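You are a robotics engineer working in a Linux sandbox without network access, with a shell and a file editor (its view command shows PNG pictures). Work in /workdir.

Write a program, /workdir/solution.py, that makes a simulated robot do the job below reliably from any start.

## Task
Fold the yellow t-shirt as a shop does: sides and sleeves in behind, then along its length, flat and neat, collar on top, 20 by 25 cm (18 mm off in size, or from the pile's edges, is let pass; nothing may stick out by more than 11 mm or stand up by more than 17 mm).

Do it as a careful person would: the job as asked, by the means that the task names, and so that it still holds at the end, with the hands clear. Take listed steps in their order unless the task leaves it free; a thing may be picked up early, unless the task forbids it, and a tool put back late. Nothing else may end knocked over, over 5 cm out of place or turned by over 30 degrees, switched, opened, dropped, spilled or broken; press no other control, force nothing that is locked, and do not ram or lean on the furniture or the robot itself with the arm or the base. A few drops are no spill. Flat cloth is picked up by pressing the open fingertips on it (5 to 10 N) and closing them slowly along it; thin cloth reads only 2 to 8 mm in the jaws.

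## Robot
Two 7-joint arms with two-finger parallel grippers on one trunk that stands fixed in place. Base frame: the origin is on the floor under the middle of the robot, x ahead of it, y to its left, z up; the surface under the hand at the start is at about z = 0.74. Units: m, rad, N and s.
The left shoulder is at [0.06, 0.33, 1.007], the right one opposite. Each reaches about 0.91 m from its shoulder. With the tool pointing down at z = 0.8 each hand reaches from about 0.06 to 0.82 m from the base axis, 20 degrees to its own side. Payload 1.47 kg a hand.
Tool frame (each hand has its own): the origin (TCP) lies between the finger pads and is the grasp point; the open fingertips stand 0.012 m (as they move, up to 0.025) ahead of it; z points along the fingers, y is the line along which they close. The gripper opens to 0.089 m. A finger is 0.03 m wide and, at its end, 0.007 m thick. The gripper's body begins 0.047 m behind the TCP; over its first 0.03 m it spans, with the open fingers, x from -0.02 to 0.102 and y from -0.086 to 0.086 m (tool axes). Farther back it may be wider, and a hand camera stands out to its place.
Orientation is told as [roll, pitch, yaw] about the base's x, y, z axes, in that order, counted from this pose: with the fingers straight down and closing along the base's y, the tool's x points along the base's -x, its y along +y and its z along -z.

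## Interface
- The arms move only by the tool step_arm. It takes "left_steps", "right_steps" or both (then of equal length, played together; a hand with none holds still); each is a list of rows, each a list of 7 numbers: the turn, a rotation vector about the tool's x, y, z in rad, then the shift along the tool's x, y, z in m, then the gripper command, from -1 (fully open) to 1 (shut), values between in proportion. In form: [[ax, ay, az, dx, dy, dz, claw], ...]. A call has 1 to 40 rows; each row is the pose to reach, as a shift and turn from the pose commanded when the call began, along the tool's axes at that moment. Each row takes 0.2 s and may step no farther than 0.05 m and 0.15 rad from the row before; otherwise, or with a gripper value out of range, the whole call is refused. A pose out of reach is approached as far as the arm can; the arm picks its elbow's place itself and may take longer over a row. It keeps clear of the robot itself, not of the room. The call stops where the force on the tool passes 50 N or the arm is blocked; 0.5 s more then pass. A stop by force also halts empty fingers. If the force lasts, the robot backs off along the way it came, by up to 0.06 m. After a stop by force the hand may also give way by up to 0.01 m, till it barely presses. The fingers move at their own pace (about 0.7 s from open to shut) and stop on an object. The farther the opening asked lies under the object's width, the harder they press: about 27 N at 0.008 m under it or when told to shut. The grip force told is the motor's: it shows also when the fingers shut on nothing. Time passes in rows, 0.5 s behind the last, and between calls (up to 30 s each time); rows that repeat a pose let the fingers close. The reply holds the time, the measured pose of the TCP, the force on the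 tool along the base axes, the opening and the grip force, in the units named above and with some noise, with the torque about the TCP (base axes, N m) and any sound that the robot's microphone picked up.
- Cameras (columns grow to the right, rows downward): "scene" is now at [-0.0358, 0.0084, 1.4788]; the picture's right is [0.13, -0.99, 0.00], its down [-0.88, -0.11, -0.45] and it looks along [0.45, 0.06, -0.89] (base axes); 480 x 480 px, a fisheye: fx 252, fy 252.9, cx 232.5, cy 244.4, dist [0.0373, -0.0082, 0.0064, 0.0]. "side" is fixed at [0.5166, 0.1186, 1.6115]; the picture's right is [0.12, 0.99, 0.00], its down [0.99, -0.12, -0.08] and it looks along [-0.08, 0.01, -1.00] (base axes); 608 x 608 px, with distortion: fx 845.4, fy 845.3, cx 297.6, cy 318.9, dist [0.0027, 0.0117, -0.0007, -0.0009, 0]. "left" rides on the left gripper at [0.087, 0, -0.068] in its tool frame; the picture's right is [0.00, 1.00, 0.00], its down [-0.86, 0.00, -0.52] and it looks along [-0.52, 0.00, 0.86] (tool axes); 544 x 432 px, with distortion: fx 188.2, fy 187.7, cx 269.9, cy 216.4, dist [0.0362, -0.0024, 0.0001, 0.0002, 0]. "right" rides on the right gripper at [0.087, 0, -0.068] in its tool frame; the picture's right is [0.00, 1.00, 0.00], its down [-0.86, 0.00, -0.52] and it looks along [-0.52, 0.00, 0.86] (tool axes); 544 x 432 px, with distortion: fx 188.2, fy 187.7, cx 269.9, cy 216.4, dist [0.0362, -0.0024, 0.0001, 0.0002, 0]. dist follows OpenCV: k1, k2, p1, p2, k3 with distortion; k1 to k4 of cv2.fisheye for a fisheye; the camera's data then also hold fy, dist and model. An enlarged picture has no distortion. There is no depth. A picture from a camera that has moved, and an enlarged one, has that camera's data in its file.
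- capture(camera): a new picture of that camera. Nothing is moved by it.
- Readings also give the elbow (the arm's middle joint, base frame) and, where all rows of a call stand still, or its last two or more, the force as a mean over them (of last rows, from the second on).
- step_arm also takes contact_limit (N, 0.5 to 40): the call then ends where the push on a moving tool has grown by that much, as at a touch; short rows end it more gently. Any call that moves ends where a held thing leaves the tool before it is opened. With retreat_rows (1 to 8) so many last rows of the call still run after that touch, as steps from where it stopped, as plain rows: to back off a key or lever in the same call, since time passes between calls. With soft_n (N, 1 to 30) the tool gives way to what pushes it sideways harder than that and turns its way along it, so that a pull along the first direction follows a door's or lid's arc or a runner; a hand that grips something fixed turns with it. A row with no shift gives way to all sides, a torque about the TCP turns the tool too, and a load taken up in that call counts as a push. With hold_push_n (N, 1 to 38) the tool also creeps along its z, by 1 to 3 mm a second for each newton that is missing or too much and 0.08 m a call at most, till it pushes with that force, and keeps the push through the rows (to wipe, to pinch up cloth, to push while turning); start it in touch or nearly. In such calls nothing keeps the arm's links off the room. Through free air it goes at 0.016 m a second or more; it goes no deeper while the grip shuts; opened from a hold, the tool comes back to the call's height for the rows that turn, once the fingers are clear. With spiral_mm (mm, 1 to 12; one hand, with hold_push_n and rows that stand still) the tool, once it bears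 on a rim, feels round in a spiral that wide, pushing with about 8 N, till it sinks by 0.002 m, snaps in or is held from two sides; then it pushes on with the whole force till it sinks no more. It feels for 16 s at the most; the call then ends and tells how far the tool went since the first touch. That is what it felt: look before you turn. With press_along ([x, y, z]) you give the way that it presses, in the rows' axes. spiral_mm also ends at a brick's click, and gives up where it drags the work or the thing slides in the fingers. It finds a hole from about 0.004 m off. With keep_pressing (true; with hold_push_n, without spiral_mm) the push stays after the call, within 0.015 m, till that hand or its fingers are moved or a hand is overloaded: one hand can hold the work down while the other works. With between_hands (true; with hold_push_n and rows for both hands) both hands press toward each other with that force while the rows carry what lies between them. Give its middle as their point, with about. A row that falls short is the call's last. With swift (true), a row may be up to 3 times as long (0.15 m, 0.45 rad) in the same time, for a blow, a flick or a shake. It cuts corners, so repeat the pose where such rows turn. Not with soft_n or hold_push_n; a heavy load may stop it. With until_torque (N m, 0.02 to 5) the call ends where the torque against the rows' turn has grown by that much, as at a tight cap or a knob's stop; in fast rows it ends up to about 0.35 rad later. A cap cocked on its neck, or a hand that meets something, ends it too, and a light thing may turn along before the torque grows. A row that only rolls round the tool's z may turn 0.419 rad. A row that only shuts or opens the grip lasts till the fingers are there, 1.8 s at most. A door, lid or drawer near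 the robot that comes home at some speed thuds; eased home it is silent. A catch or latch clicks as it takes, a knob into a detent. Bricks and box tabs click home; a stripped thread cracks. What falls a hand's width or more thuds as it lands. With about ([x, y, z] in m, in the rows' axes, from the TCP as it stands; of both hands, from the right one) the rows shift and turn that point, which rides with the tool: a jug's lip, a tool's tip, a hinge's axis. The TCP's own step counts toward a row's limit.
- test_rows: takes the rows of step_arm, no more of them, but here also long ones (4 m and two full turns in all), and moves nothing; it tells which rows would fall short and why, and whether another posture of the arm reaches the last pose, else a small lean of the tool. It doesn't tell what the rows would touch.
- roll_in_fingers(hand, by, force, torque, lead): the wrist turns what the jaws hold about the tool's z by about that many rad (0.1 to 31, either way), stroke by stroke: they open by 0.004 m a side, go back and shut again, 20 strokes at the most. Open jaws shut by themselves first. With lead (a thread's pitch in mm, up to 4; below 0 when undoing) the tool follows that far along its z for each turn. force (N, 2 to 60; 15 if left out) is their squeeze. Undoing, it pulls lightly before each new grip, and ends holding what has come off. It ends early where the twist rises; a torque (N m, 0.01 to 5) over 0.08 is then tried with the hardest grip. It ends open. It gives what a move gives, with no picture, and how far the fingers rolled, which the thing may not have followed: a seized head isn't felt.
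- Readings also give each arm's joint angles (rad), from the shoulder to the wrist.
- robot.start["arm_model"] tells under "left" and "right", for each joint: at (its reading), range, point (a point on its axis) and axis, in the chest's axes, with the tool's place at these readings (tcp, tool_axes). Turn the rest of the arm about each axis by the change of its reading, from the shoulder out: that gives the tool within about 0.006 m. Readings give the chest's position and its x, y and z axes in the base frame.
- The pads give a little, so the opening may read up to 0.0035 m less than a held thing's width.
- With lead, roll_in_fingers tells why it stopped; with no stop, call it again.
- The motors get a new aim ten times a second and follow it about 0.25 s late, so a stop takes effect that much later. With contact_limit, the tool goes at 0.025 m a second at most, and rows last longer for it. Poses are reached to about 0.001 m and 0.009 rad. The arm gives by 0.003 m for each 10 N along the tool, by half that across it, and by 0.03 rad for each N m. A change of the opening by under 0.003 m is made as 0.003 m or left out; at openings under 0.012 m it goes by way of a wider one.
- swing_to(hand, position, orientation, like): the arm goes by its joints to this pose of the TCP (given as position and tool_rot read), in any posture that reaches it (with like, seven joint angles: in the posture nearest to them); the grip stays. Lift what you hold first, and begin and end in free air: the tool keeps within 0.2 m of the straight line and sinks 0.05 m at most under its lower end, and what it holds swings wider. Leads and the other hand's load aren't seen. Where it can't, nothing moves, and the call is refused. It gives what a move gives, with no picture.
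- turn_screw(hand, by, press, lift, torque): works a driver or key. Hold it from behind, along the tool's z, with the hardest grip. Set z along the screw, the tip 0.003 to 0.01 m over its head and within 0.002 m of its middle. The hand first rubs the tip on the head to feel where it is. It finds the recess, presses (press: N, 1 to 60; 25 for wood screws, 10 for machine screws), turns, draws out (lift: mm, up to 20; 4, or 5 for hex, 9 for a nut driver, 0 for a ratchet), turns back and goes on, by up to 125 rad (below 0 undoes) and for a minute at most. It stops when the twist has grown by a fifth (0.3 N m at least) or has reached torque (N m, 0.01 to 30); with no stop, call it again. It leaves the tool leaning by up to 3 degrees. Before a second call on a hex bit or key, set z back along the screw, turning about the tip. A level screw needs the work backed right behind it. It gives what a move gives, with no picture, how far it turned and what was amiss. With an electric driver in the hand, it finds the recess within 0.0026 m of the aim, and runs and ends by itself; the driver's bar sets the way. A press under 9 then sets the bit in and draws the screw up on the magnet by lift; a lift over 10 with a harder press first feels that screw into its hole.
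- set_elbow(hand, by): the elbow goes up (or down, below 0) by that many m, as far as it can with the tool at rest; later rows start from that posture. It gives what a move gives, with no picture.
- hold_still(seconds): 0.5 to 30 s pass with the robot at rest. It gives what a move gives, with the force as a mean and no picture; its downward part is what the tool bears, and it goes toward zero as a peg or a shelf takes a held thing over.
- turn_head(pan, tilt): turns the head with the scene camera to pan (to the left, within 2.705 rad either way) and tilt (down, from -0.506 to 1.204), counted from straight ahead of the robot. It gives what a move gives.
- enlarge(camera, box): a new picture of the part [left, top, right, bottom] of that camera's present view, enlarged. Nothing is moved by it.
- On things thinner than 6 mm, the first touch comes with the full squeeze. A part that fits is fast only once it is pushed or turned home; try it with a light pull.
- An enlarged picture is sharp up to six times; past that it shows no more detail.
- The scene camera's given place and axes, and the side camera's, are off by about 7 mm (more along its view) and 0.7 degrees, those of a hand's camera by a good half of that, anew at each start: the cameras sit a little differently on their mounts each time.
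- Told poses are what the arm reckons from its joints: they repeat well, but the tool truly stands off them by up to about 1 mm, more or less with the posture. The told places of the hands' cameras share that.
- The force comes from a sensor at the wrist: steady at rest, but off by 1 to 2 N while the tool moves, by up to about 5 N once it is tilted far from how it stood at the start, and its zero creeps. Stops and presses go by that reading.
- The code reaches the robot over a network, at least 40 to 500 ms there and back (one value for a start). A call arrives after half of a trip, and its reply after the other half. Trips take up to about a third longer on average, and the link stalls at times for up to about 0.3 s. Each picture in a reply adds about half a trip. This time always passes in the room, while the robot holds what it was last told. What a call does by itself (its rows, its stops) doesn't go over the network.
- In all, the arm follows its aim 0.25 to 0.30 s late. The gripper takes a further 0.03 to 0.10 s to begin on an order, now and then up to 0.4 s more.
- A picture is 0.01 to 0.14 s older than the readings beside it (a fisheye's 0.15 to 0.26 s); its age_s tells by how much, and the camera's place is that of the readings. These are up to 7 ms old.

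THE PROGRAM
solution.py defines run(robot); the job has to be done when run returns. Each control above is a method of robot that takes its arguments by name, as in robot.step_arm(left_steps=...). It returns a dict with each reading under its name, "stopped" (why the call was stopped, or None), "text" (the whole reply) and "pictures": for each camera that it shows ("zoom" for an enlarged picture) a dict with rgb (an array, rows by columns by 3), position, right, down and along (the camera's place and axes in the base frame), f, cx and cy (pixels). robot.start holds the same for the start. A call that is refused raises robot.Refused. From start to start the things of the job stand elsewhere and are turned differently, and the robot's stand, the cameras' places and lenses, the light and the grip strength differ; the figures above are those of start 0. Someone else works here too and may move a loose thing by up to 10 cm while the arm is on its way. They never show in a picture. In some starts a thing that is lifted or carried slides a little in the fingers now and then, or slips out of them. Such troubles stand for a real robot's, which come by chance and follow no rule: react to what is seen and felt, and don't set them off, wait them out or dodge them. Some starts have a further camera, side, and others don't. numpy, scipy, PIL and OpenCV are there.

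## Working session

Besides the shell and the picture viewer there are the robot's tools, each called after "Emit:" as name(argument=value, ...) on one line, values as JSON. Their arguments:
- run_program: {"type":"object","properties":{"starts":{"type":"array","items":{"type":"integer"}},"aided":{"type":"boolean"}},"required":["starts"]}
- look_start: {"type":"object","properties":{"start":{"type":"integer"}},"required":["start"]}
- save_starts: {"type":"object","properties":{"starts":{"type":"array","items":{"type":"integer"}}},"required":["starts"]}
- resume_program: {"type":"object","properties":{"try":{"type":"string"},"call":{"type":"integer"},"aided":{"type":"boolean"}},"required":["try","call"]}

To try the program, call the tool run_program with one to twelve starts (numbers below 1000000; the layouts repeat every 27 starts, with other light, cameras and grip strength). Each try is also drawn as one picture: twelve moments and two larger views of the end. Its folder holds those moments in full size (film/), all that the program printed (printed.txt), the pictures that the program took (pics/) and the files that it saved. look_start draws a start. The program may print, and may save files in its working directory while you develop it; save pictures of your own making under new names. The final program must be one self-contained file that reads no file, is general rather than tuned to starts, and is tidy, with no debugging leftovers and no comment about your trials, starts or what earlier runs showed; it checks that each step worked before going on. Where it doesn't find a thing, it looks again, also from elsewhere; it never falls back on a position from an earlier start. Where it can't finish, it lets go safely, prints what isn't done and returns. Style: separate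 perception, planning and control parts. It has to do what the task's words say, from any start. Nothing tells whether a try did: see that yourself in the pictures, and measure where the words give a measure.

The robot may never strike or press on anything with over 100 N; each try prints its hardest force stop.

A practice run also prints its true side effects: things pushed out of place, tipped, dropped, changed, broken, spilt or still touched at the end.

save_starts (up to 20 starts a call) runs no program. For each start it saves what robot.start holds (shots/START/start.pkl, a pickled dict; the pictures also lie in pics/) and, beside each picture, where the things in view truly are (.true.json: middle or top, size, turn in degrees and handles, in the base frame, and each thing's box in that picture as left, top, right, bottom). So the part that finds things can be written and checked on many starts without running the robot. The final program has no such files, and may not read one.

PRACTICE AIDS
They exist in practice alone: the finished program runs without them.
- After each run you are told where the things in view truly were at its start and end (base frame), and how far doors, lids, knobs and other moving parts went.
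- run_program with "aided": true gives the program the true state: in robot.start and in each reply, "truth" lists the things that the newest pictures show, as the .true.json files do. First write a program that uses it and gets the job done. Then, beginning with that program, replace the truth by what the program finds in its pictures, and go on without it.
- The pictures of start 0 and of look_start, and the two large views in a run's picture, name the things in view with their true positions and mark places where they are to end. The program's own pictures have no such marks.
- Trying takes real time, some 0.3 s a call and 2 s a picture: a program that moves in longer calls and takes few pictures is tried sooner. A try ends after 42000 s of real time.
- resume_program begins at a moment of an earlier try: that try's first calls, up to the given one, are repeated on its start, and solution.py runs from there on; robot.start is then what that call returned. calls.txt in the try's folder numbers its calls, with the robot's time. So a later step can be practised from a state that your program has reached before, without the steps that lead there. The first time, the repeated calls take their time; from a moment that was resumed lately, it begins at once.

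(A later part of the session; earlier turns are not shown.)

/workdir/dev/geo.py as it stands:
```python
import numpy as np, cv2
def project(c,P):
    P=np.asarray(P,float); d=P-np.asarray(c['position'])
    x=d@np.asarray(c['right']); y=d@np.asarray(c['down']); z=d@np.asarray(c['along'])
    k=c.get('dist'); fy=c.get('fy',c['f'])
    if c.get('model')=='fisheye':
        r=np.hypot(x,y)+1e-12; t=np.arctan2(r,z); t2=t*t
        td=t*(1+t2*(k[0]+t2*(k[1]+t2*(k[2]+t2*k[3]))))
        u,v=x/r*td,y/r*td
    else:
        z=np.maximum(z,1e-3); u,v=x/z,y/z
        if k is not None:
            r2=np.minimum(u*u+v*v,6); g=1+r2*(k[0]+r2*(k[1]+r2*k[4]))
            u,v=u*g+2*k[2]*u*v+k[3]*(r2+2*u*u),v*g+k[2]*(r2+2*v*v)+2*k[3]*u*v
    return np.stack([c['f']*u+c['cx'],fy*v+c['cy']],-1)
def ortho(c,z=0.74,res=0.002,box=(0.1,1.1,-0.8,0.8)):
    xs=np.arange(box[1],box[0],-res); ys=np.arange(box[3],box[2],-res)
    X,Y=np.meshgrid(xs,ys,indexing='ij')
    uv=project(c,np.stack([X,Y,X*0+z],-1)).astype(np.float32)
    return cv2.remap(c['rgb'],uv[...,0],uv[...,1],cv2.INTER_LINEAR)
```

View /workdir/runs/003_start0/film.png

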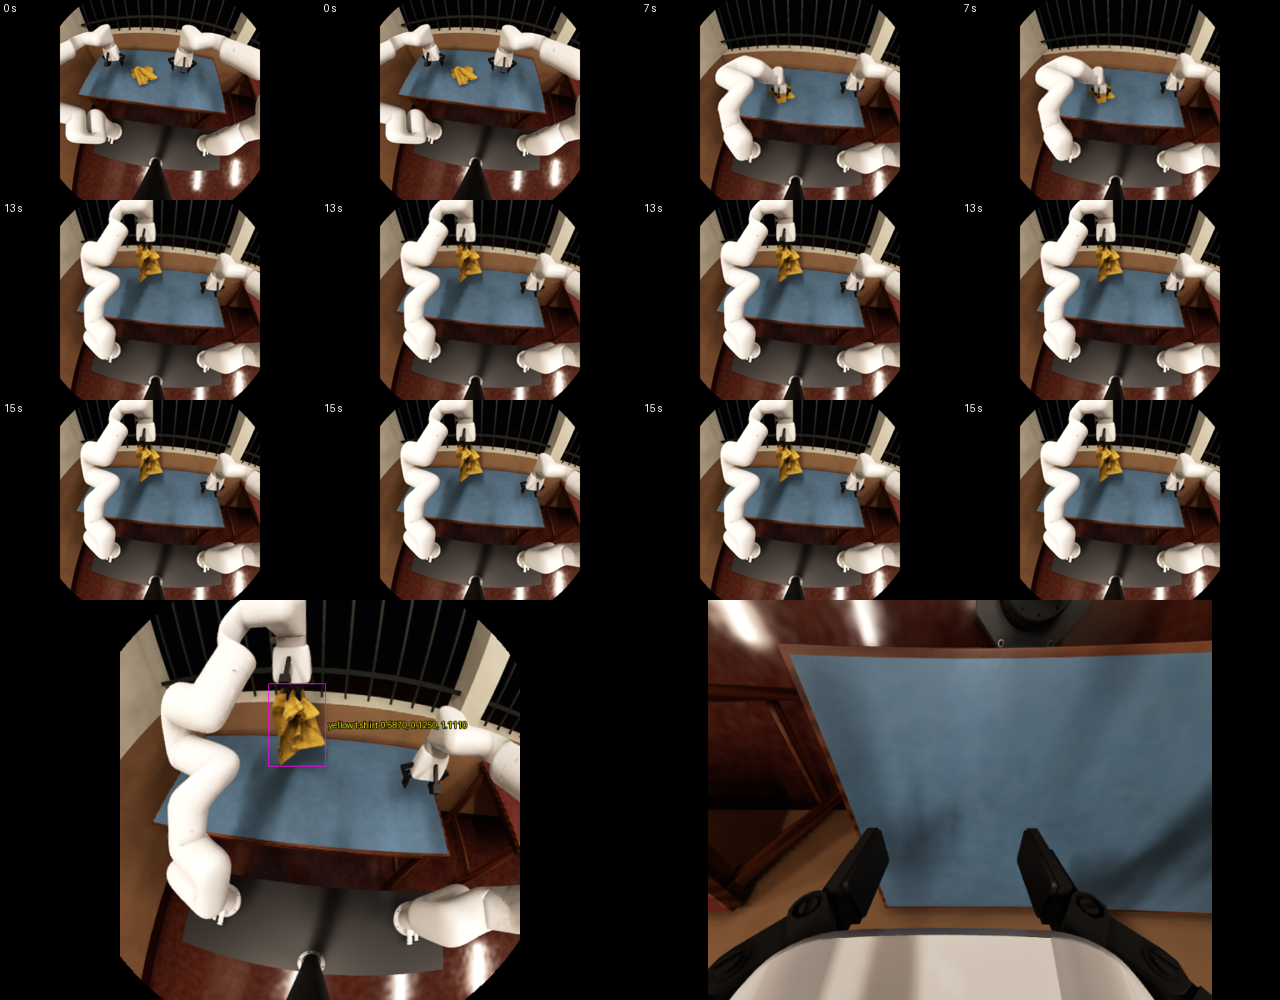

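View /workdir/dev/t.png

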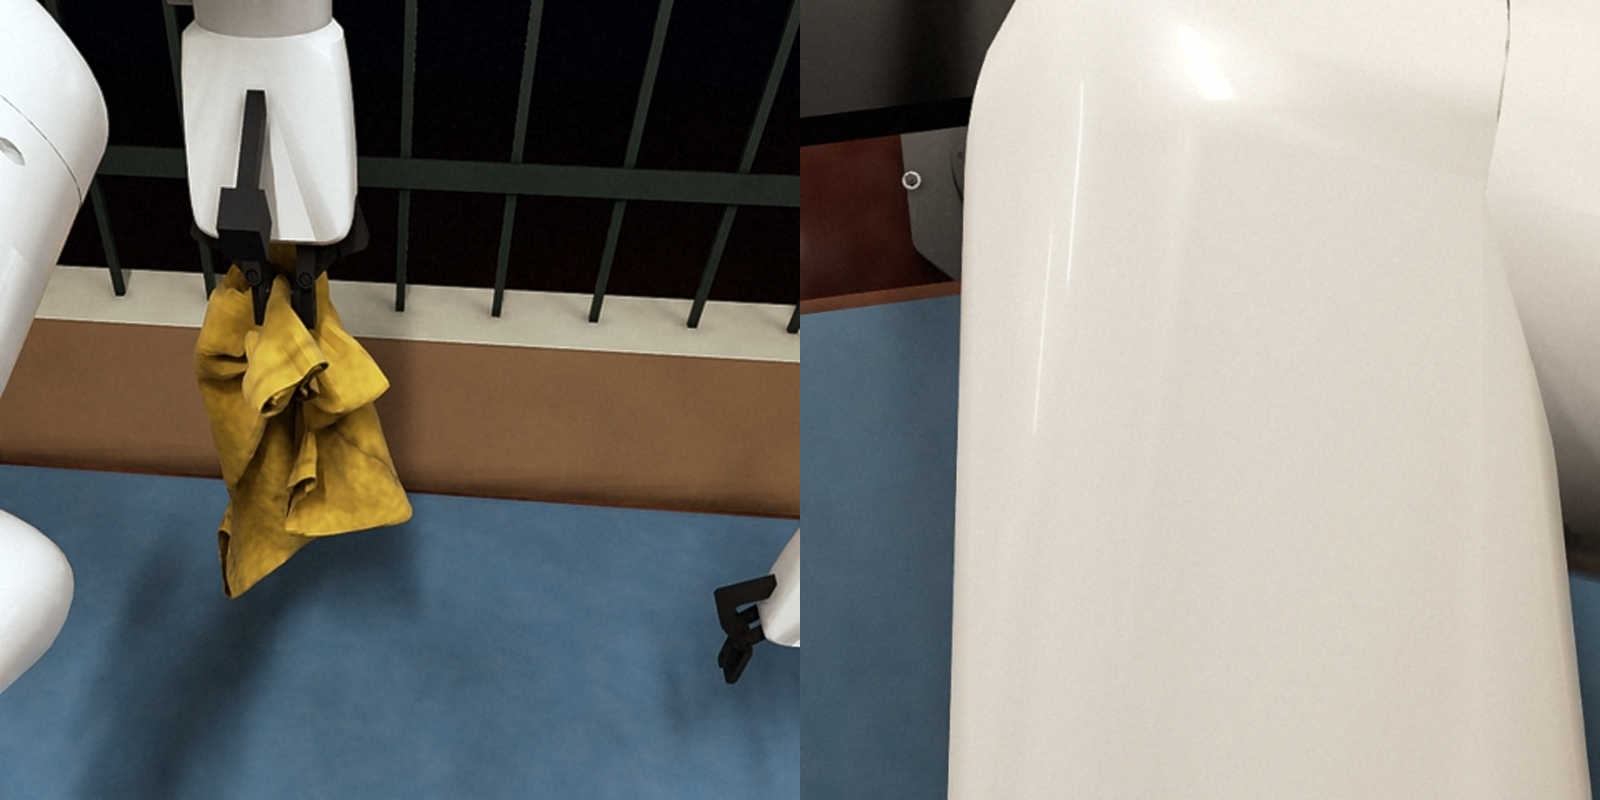

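```bash
cd /workdir; cat > dev/ctl.py <<'E'
import numpy as np, time, cv2, pickle, os
from scipy.spatial.transform import Rotation as Rot
from geo import project
HANDS=('left','right'); SIDE={'left':1,'right':-1}; OTHER={'left':'right','right':'left'}
R0=np.diag([-1.,1.,-1.]); R1=np.diag([1.,-1.,-1.]); ZT=0.74
T0=time.time()
def shoulder(h): return np.array([0.06,0.33*SIDE[h],1.007])
def rpy(r): return Rot.from_euler('xyz',r).as_matrix()@R0
# pose vector: x y z yaw leanx leany opening ; lean = horizontal direction in which the fingers point, times angle
def rot(q): return (Rot.from_rotvec([q[5],-q[4],0])*Rot.from_rotvec([0,0,q[3]])).as_matrix()@R1
def claw(w): return float(np.clip(1-2*w/0.089,-1,1))
def tip(w): return 0.012-0.042039+np.sqrt(0.055**2-(w/2-0.0089)**2)
def wrist_dist(h,q):
    z=rot(q)[:,2]; v=np.array(q[:3])-0.247*z-shoulder(h)
    a=v@z; return np.hypot(a,np.linalg.norm(v-a*z)-0.076)
def azim(h,p): d=np.array(p[:2])-shoulder(h)[:2]; return np.arctan2(d[1],d[0])
def pose(h,p,yaw=None,w=0.,lean=0.,about_jaw=False,lim=0.615):
    az=azim(h,p)
    if yaw is None: yaw=az
    d=yaw if about_jaw else az
    for a in np.arange(lean,1.6,0.03):
        q=np.array([*p,yaw,a*np.cos(d),a*np.sin(d),w])
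        if wrist_dist(h,q)<lim: return q
    print('UNREACHABLE',h,p); return q
def near_yaw(h,p,yaw):
    az=azim(h,p); return az+(yaw-az+np.pi/2)%np.pi-np.pi/2
class Ctl:
    def __init__(s,robot):
        s.robot=robot; s.r=robot.start; s.q={}; s.n=0; s.log=[]
        for h in HANDS:
            R=rpy(s.r[h+'_tool_rot']); z=R[:,2]; ang=np.arccos(np.clip(-z[2],-1,1)); l=z[:2]/(np.linalg.norm(z[:2])+1e-9)*ang
            M=Rot.from_rotvec([l[1],-l[0],0]).as_matrix().T@R; yaw=np.arctan2(M[1,0],M[0,0])
            if yaw*SIDE[h]>2.8: yaw-=2*np.pi*SIDE[h]
            s.q[h]=np.array([*s.pos(h),yaw,*l,s.width(h) if s.width(h)>0.015 else 0])
    def pos(s,h): return np.array(s.r[h+'_position'],float)
    def force(s,h): return np.array(s.r[h+'_force'],float)
    def width(s,h): return s.r[h+'_grip_width']
    def play(s,paths,**kw):
        n=len(next(iter(paths.values())))
        for i in range(0,n,40):
            a={}
            for h,rows in paths.items():
                p0,Q=s.q[h][:3],rot(s.q[h])
                a[h+'_steps']=[[*map(float,Rot.from_matrix(Q.T@rot(q)).as_rotvec()),*map(float,Q.T@(q[:3]-p0)),claw(q[6])] for q in rows[i:i+40]]
                s.q[h]=rows[i:i+40][-1].copy()
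            r=s.r=s.robot.step_arm(**a,**kw); s.n+=1
            for h in paths:
                e=s.pos(h)-s.q[h][:3]; er=Rot.from_matrix(rot(s.q[h]).T@rpy(r[h+'_tool_rot'])).magnitude()
                if r['stopped'] or 'hold_push_n' in kw or np.linalg.norm(e)>0.012 or er>0.05:
                    print('   resync',h,e.round(4),round(er,3)); s.q[h][:3]=s.pos(h)
                    R=rpy(r[h+'_tool_rot']); z=R[:,2]; ang=np.arccos(np.clip(-z[2],-1,1)); l=z[:2]/(np.linalg.norm(z[:2])+1e-9)*ang
                    M=Rot.from_rotvec([l[1],-l[0],0]).as_matrix().T@R; yaw=np.arctan2(M[1,0],M[0,0])
                    s.q[h][3]+=(yaw-s.q[h][3]+np.pi)%(2*np.pi)-np.pi; s.q[h][4:6]=l
            extra=[l for l in r['text'].split('\n') if not l.startswith(('t:','left_','right_','chest','head','left joints','right joints'))]
            if extra: print('   TEXT',extra)
            if r['stopped']: print('   STOPPED',r['stopped']); break
        return r
    def path(s,ways,step=0.048,turn=0.14,hold=0,dw=1.,**kw):
        cur={h:s.q[h] for h in ways}; out={h:[] for h in ways}
        if kw.get('swift'): turn*=2.5
        for k in range(max(len(w) for w in ways.values())):
            nxt={h:np.array(w[min(k,len(w)-1)],float) for h,w in ways.items()}; n=1
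            for h in ways:
                d=nxt[h]-cur[h]; n=max(n,np.linalg.norm(d[:3])/step,(np.linalg.norm(d[3:6])*1.1)/turn,abs(d[6])/dw)
            n=int(np.ceil(n-1e-6))
            for h in ways: out[h]+=[cur[h]+(nxt[h]-cur[h])*i/n for i in range(1,n+1)]
            cur=nxt
        for h in ways: out[h]+=[out[h][-1]]*hold
        return s.play(out,**kw)
    def at(s,h,dx=0,dy=0,dz=0,w=None,z=None):
        q=s.q[h].copy(); q[:3]+=dx,dy,dz
        if w is not None: q[6]=w
        if z is not None: q[2]=z
        return q
    def show(s,tag=''):
        print(f'[{s.n}]',tag,'t',s.r['t'],'wall %.0f'%(time.time()-T0),*[f"| {h[0]}: p{s.pos(h).round(4).tolist()} F{s.r[h+'_force']} w{s.width(h)}" for h in HANDS],flush=True)
        t=s.truth()
        if t: print('      own',t['own_corners'],'neck',t['neck'],'open',t['lies_open'],'top',t['top_z'],flush=True)
    def truth(s): return (s.r.get('truth') or [None])[0]
    def keep(s,tag,p):
        pickle.dump(dict(pic=p,truth=s.truth(),r={k:v for k,v in s.r.items() if k!='pictures'}),open(f'{s.n:03d}_{tag}.pkl','wb')); return p
    def cap(s,cam,tag=''):
        r=s.robot.capture(camera=cam); s.n+=1; return s.keep(tag+cam,r['pictures'][cam])
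    def zoom(s,cam,box,tag=''):
        r=s.robot.enlarge(camera=cam,box=[int(b) for b in box]); s.n+=1; return s.keep(tag+'z'+cam,r['pictures']['zoom'])
RES=0.002; BOX=(0.1,1.2,-0.9,0.9)
def ortho(c,z=ZT+0.004):
    xs=np.arange(BOX[1],BOX[0],-RES); ys=np.arange(BOX[3],BOX[2],-RES)
    X,Y=np.meshgrid(xs,ys,indexing='ij')
    uv=project(c,np.stack([X,Y,X*0+z],-1)).astype(np.float32)
    return cv2.remap(c['rgb'],uv[...,0],uv[...,1],cv2.INTER_LINEAR)
def px2xy(p): p=np.asarray(p,float); return np.stack([BOX[1]-p[...,1]*RES,BOX[3]-p[...,0]*RES],-1)
def yellow(rgb):
    hsv=cv2.cvtColor(rgb,cv2.COLOR_RGB2HSV); return ((hsv[...,0]>=15)&(hsv[...,0]<=35)&(hsv[...,1]>150)&(hsv[...,2]>50)).astype(np.uint8)
def cloth_points(c):
    m=cv2.morphologyEx(yellow(ortho(c)),cv2.MORPH_OPEN,np.ones((3,3),np.uint8))
    n,l,st,_=cv2.connectedComponentsWithStats(m); k=1+np.argmax(st[1:,4]); v,u=np.nonzero(l==k); return px2xy(np.stack([u,v],-1))
def near_edge(c):
    hsv=cv2.cvtColor(ortho(c,ZT),cv2.COLOR_RGB2HSV); m=((hsv[...,0]>90)&(hsv[...,0]<120)&(hsv[...,1]>60)&(hsv[...,2]>50)).astype(np.uint8)
    n,l,st,_=cv2.connectedComponentsWithStats(cv2.morphologyEx(m,cv2.MORPH_OPEN,np.ones((5,5),np.uint8))); k=1+np.argmax(st[1:,4]); v,u=np.nonzero(l==k); P=px2xy(np.stack([u,v],-1))
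    return np.percentile(P[:,0],0.3)
def tip_of(P,d):
    t=P[np.argmax(P@d)]; Q=P[np.linalg.norm(P-t,axis=1)<0.06]; u=t-Q.mean(0); return t,u/np.linalg.norm(u)
E
cat > solution.py <<'E'
import sys,os
sys.path.insert(0,'/workdir/dev')
from ctl import *
def run(robot):
    k=int(os.getcwd().split('start')[-1]); print('began',time.time())
    f='/workdir/dev/wave2'
    if not os.path.exists(f): open(f,'w').write('x')
    if time.time()-os.path.getmtime(f)>420: print('late wave'); return
    c=Ctl(robot); c.show()
    mode=('push','pos')[k%2]; across=(k//2)%3!=2; w0=(0.07,0.05)[k%2]
    print(mode,across,w0)
    park=lambda h,w=0.089: pose(h,[0.42,0.52*SIDE[h],1.05],0,w)
    head=robot.turn_head(pan=0,tilt=0.9); c.n+=1
    c.path({h:[park(h)] for h in HANDS}); c.show('parked')
    pic=c.cap('scene','park'); edge=near_edge(pic); print('edge',edge)
    def look(tag):
        uv=project(pic,np.array([[edge-0.05,0.45,ZT],[edge-0.05,-0.45,ZT],[1.0,0,ZT+0.25]])); cx=uv[:2,0].mean(); r=max(uv[1,0]-uv[0,0],uv[0,1]-uv[2,1])/2; cy=(uv[0,1]+uv[2,1])/2
        return c.zoom('scene',[cx-r,cy-r,cx+r,cy+r],tag)
    def pinch(h,t,u,inset=0.025):
        p=t-u*(inset if across else 0.015); yaw=near_yaw(h,p,np.arctan2(u[1],u[0])+(0 if across else np.pi/2))
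        q=pose(h,[*p,ZT+tip(w0)+0.008],yaw,w0,about_jaw=True,lim=0.635); a=np.hypot(q[4],q[5]); q[2]=ZT+tip(w0)*np.cos(a)+0.012*np.sin(a)+0.008; q[:2]-=q[4:6]*0.02
        up=q.copy(); up[2]+=0.09
        print('pinch',h,q.round(3))
        if mode=='push':
            c.path({h:[up,q]}); c.show('over')
            c.path({h:[c.at(h)]},hold=3,hold_push_n=7); c.show('pressed')
            c.path({h:[c.at(h,w=0)]},dw=0.015,hold_push_n=7); c.show('pinched')
        else:
            q[2]-=0.008
            q1=q.copy(); q1[2]+=0.012
            c.path({h:[up,q1,q]}); c.show('pressed')
            c.path({h:[c.at(h,w=0,dz=0.001)]},dw=0.0125,hold=1); c.show('pinched')
    T=c.truth(); S1=np.array(T['own_corners'][3][:2]); u=S1-np.array(T['centre'][:2]); u/=np.linalg.norm(u)
    A='left' if S1[1]>0 else 'right'; B=OTHER[A]; s=SIDE[A]
    pinch(A,S1,u)
    x0=max(edge+0.17,0.5)
    c.path({A:[c.at(A,dz=0.12),pose(A,[x0,0.0,1.2],lean=0.4),pose(A,[x0,0.0,1.44],lean=0.9)]}); c.show('hung')
    if c.width(A)<0.0008: print('LOST'); return
    c.zoom('scene',[120,20,360,260],'hung')
    c.path({A:[pose(A,[x0,0.55*s,0.86],lean=0.3)]}); c.show('laid')
    P=cloth_points(look('laid')); t,u=tip_of(P,np.array([0,-s])); print('tip',t,u)
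    pinch(B,t,u)
    d=np.linalg.norm(c.pos(A)-c.pos(B)); print('d',d)
    x1=edge+0.08
    c.path({A:[c.at(A,dz=0.05),pose(A,[x1,s*d/2,1.2],lean=0.4)],B:[c.at(B,dz=0.1),pose(B,[x1,-s*d/2,1.2],lean=0.4)]}); c.show('diagonal')
    c.path({h:[c.at(h,dy=0.04*SIDE[h])] for h in HANDS},step=0.005,contact_limit=3); c.show('stretched')
    c.zoom('scene',[100,20,380,300],'diag')
    c.path({h:[pose(h,[x1+0.33,c.q[h][1],0.84],lean=0.4)] for h in HANDS}); c.show('laid2')
    P=cloth_points(look('laid2')); t,u=tip_of(P,np.array([-1,0])); print('tip',t,u)
    c.path({B:[c.at(B,w=0.05),c.at(B,w=0.05,dz=0.05)]}); c.show('let go')
    pinch(B,t,u)
    d=np.linalg.norm(c.pos(A)-c.pos(B)); print('d',d)
    d=min(d,0.5); x1=edge+0.04
    c.path({A:[c.at(A,dz=0.05),pose(A,[x1,s*d/2,1.3],lean=0.6)],B:[c.at(B,dz=0.1),pose(B,[x1,-s*d/2,1.3],lean=0.6)]}); c.show('sleeves')
    c.path({h:[c.at(h,dy=0.07*SIDE[h])] for h in HANDS},step=0.005,contact_limit=3); c.show('stretched')
    c.zoom('scene',[90,0,390,300],'sleeves')
    c.path({h:[pose(h,[min(x1+0.52,0.9),c.q[h][1],0.785],lean=0.5,lim=0.635)] for h in HANDS}); c.show('laid3')
    c.path({h:[c.at(h,w=0.05),c.at(h,w=0.05,dz=0.1),park(h)] for h in HANDS}); c.show('parked')
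    look('flat')
    c.path({A:[pose(A,[edge+0.22,0,1.15],0,0.089,lean=0.55,about_jaw=True)]}); c.show('view')
    c.cap(A,'flat'); c.zoom(A,[120,66,420,366],'flat'); c.cap('side','flat')
E
python3 - <<'E'
import sys; sys.path.insert(0,'dev')
from ctl import *
for i in range(27):
    s=pickle.load(open(f'shots/{i}/start.pkl','rb')); P=cloth_points(s['pictures']['scene']); print(i,round(near_edge(s['pictures']['scene']),3),P.mean(0).round(3),len(P)*RES**2, end=' | ')
print(rot([0,0,0,0,0.5,0,0]).round(2))
for p in ([0.6,0,1.44],[0.9,0.25,0.785],[0.5,0.3,1.2]): print(pose('left',p,lim=0.635).round(2))
E
# dry run with a stub
cat > dev/stub.py <<'E'
import sys,os,pickle,json; sys.path.insert(0,'/workdir/dev'); sys.path.insert(0,'/workdir')
from ctl import *
class Stub:
    def __init__(s,k):
        s.start=pickle.load(open(f'/workdir/shots/{k}/start.pkl','rb')); s.start['truth']=json.load(open(f'/workdir/shots/{k}/pics/000_scene.true.json'))['things']; s.r=dict(s.start); s.r['text']='t:'
    def turn_head(s,**k): return s.r
    def capture(s,camera): return s.start
    def enlarge(s,camera,box): print(box); return {'pictures':{'zoom':s.start['pictures'][camera]}}
    def step_arm(s,**k):
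        s.r=dict(s.r)
        for h in HANDS:
            rows=k.get(h+'_steps')
            if rows is None: continue
            prev=np.zeros(7)
            for r in np.array(rows):
                assert np.linalg.norm(r[3:6]-prev[3:6])<=0.05; assert (Rot.from_rotvec(prev[:3]).inv()*Rot.from_rotvec(r[:3])).magnitude()<=0.15; prev=r
            R=rpy(s.r[h+'_tool_rot']); s.r[h+'_position']=np.array(s.r[h+'_position'])+R@r[3:6]; s.r[h+'_tool_rot']=Rot.from_matrix(R@Rot.from_rotvec(r[:3]).as_matrix()@R0.T).as_euler('xyz'); s.r[h+'_grip_width']=max(0.003,(1-r[6])/2*0.089)
        s.r['t']=round(s.r['t']+0.2*len(rows or k.get('left_steps'))+0.7,1)
        return s.r
import solution
k=int(sys.argv[1]); os.makedirs(f'/tmp/x_start{k}',exist_ok=True); os.chdir(f'/tmp/x_start{k}'); solution.run(Stub(k)); os.remove('/workdir/dev/wave2')
E
python3 dev/stub.py 3 | grep -v own | cut -c1-200
```

```text
0 0.32 [0.609 0.221] 0.034928 | 1 0.276 [0.562 0.136] 0.035768 | 2 0.378 [ 0.601 -0.06 ] 0.037424 | 3 0.404 [0.691 0.179] 0.040375999999999995 | 4 0.288 [0.493 0.102] 0.034904 | 5 0.32 [ 0.545 -0.105] 0.037256 | 6 0.278 [0.499 0.062] 0.035736 | 7 0.372 [0.576 0.232] 0.037632 | 8 0.332 [0.634 0.152] 0.036531999999999995 | 9 0.282 [ 0.491 -0.149] 0.037668 | 10 0.224 [ 0.542 -0.152] 0.036372 | 11 0.216 [0.506 0.097] 0.035684 | 12 0.444 [0.686 0.134] 0.039388 | 13 0.382 [0.586 0.052] 0.036016 | 14 0.252 [0.571 0.188] 0.035164 | 15 0.39 [ 0.599 -0.005] 0.038296 | 16 0.266 [0.573 0.124] 0.037464 | 17 0.386 [0.578 0.002] 0.035544 | 18 0.222 [ 0.46  -0.075] 0.035727999999999996 | 19 0.382 [ 0.597 -0.018] 0.038604 | 20 0.328 [0.532 0.044] 0.034603999999999996 | 21 0.228 [0.516 0.087] 0.036176 | 22 0.238 [0.563 0.152] 0.03522 | 23 0.228 [0.498 0.003] 0.036424 | 24 0.274 [0.549 0.174] 0.036275999999999996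 | 25 0.222 [0.529 0.003] 0.035331999999999995 | 26 0.324 [0.52  0.286] 0.035052 | [[ 0.88  0.    0.48]
 [ 0.   -1.    0.  ]
 [ 0.48  0.   -0.88]]
[ 0.6   0.    1.44 -0.55  0.84 -0.52  0.  ]
[ 0.9   0.25  0.78 -0.09  0.69 -0.07  0.  ]
[ 0.5   0.3   1.2  -0.07  0.   -0.    0.  ]
began 1798666183.4411728
[0]  t 0.0 wall 0 | l: p[0.369, 0.2794, 1.105] F[0.0, 0.0, 0.0] w0.0889 | r: p[0.3823, -0.0822, 1.0952] F[0.0, 0.0, 0.0] w0.0889
pos True 0.05
[2] parked t 5.7 wall 0 | l: p[0.42, 0.52, 1.05] F[0.0, 0.0, 0.0] w0.089 | r: p[0.42, -0.52, 1.05] F[0.0, 0.0, 0.0] w0.089
edge 0.4039999999999999
pinch left [ 0.609  0.275  0.771 -1.193  0.    -0.     0.05 ]
[4] pressed t 9.0 wall 0 | l: p[0.6092, 0.2748, 0.7626] F[0.0, 0.0, 0.0] w0.05 | r: p[0.42, -0.52, 1.05] F[0.0, 0.0, 0.0] w0.089
[5] pinched t 10.7 wall 0 | l: p[0.6092, 0.2748, 0.7636] F[0.0, 0.0, 0.0] w0.003 | r: p[0.42, -0.52, 1.05] F[0.0, 0.0, 0.0] w0.089
[6] hung t 14.8 wall 0 | l: p[0.574, -0.0, 1.44] F[0.0, 0.0, 0.0] w0.003 | r: p[0.42, -0.52, 1.05] F[0.0, 0.0, 0.0] w0.089
[120, 20, 360, 260]
[8] laid t 18.9 wall 0 | l: p[0.574, 0.55, 0.86] F[0.0, 0.0, 0.0] w0.003 | r: p[0.42, -0.52, 1.05] F[0.0, 0.0, 0.0] w0.089
[121, 101, 373, 353]
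tip [0.762 0.06 ] [ 0.50305145 -0.86425646]
UNREACHABLE right [np.float64(0.7494237136576805), np.float64(0.08160641159091413), np.float64(0.770551778659381)]
pinch right [ 0.765  0.054  0.76   2.098 -0.8    1.374  0.05 ]
[10] pressed t 24.4 wall 0 | l: p[0.574, 0.55, 0.86] F[0.0, 0.0, 0.0] w0.003 | r: p[0.7654, 0.0541, 0.7516] F[0.0, 0.0, 0.0] w0.05
[11] pinched t 26.1 wall 0 | l: p[0.574, 0.55, 0.86] F[0.0, 0.0, 0.0] w0.003 | r: p[0.7654, 0.0541, 0.7526] F[0.0, 0.0, 0.0] w0.003
d 0.5422897592531372
[12] diagonal t 31.6 wall 0 | l: p[0.484, 0.2711, 1.2] F[0.0, 0.0, 0.0] w0.003 | r: p[0.484, -0.2711, 1.2] F[0.0, 0.0, 0.0] w0.003
[13] stretched t 33.9 wall 0 | l: p[0.484, 0.3111, 1.2] F[0.0, 0.0, 0.0] w0.003 | r: p[0.484, -0.3111, 1.2] F[0.0, 0.0, 0.0] w0.003
[100, 20, 380, 300]
[15] laid2 t 36.8 wall 0 | l: p[0.814, 0.3111, 0.84] F[0.0, 0.0, 0.0] w0.003 | r: p[0.814, -0.3111, 0.84] F[0.0, 0.0, 0.0] w0.003
[121, 101, 373, 353]
tip [0.578 0.218] [-0.99347131 -0.11408222]
[17] let go t 38.1 wall 0 | l: p[0.814, 0.3111, 0.84] F[0.0, 0.0, 0.0] w0.003 | r: p[0.814, -0.3111, 0.89] F[0.0, 0.0, 0.0] w0.05
pinch right [0.596 0.22  0.773 0.114 0.358 0.041 0.05 ]
[18] pressed t 41.8 wall 0 | l: p[0.814, 0.3111, 0.84] F[0.0, 0.0, 0.0] w0.003 | r: p[0.5957, 0.22, 0.7653] F[0.0, 0.0, 0.0] w0.05
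[19] pinched t 43.5 wall 0 | l: p[0.814, 0.3111, 0.84] F[0.0, 0.0, 0.0] w0.003 | r: p[0.5957, 0.22, 0.7663] F[0.0, 0.0, 0.0] w0.003
d 0.24777112850060837
[20] sleeves t 47.4 wall 0 | l: p[0.444, 0.1239, 1.3] F[0.0, 0.0, 0.0] w0.003 | r: p[0.444, -0.1239, 1.3] F[0.0, 0.0, 0.0] w0.003
[21] stretched t 50.9 wall 0 | l: p[0.444, 0.1939, 1.3] F[0.0, 0.0, 0.0] w0.003 | r: p[0.444, -0.1939, 1.3] F[0.0, 0.0, 0.0] w0.003
[90, 0, 390, 300]
[23] laid3 t 54.6 wall 0 | l: p[0.9, 0.1939, 0.785] F[0.0, 0.0, 0.0] w0.003 | r: p[0.9, -0.1939, 0.785] F[0.0, 0.0, 0.0] w0.003
[24] parked t 58.7 wall 0 | l: p[0.42, 0.52, 1.05] F[0.0, 0.0, 0.0] w0.089 | r: p[0.42, -0.52, 1.05] F[0.0, 0.0, 0.0] w0.089
[121, 101, 373, 353]
[26] view t 61.8 wall 0 | l: p[0.624, -0.0, 1.15] F[0.0, 0.0, 0.0] w0.089 | r: p[0.42, -0.52, 1.05] F[0.0, 0.0, 0.0] w0.089
[120, 66, 420, 366]
```

```bash
cd /workdir; python3 - <<'E'
s=open('solution.py').read()
s=s.replace("        q=pose(h,[*p,ZT+tip(w0)+0.008],yaw","""        az=azim(h,p)
        for _ in range(30):
            if wrist_dist(h,np.array([*p,ZT+0.03,yaw,0.7*np.cos(yaw),0.7*np.sin(yaw),0]))<0.63 or wrist_dist(h,np.array([*p,ZT+0.03,yaw,0,0,0]))<0.63: break
            yaw=az+(yaw-az)*0.9
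        q=pose(h,[*p,ZT+tip(w0)+0.008],yaw""")
open('solution.py','w').write(s)
E
python3 dev/stub.py 3 | grep -E 'pinch |UNRE'; python3 dev/stub.py 4 | tail -1 | cut -c1-100; ls dev
```

```text
pinch left [ 0.609  0.275  0.771 -1.193  0.    -0.     0.05 ]
pinch right [0.746 0.069 0.773 1.284 0.187 0.633 0.05 ]
pinch right [0.596 0.22  0.773 0.114 0.358 0.041 0.05 ]
[120, 66, 420, 366]
__pycache__
ctl.py
geo.py
m_scene.png
m_side.png
mont0.py
stub.py
t.png
```

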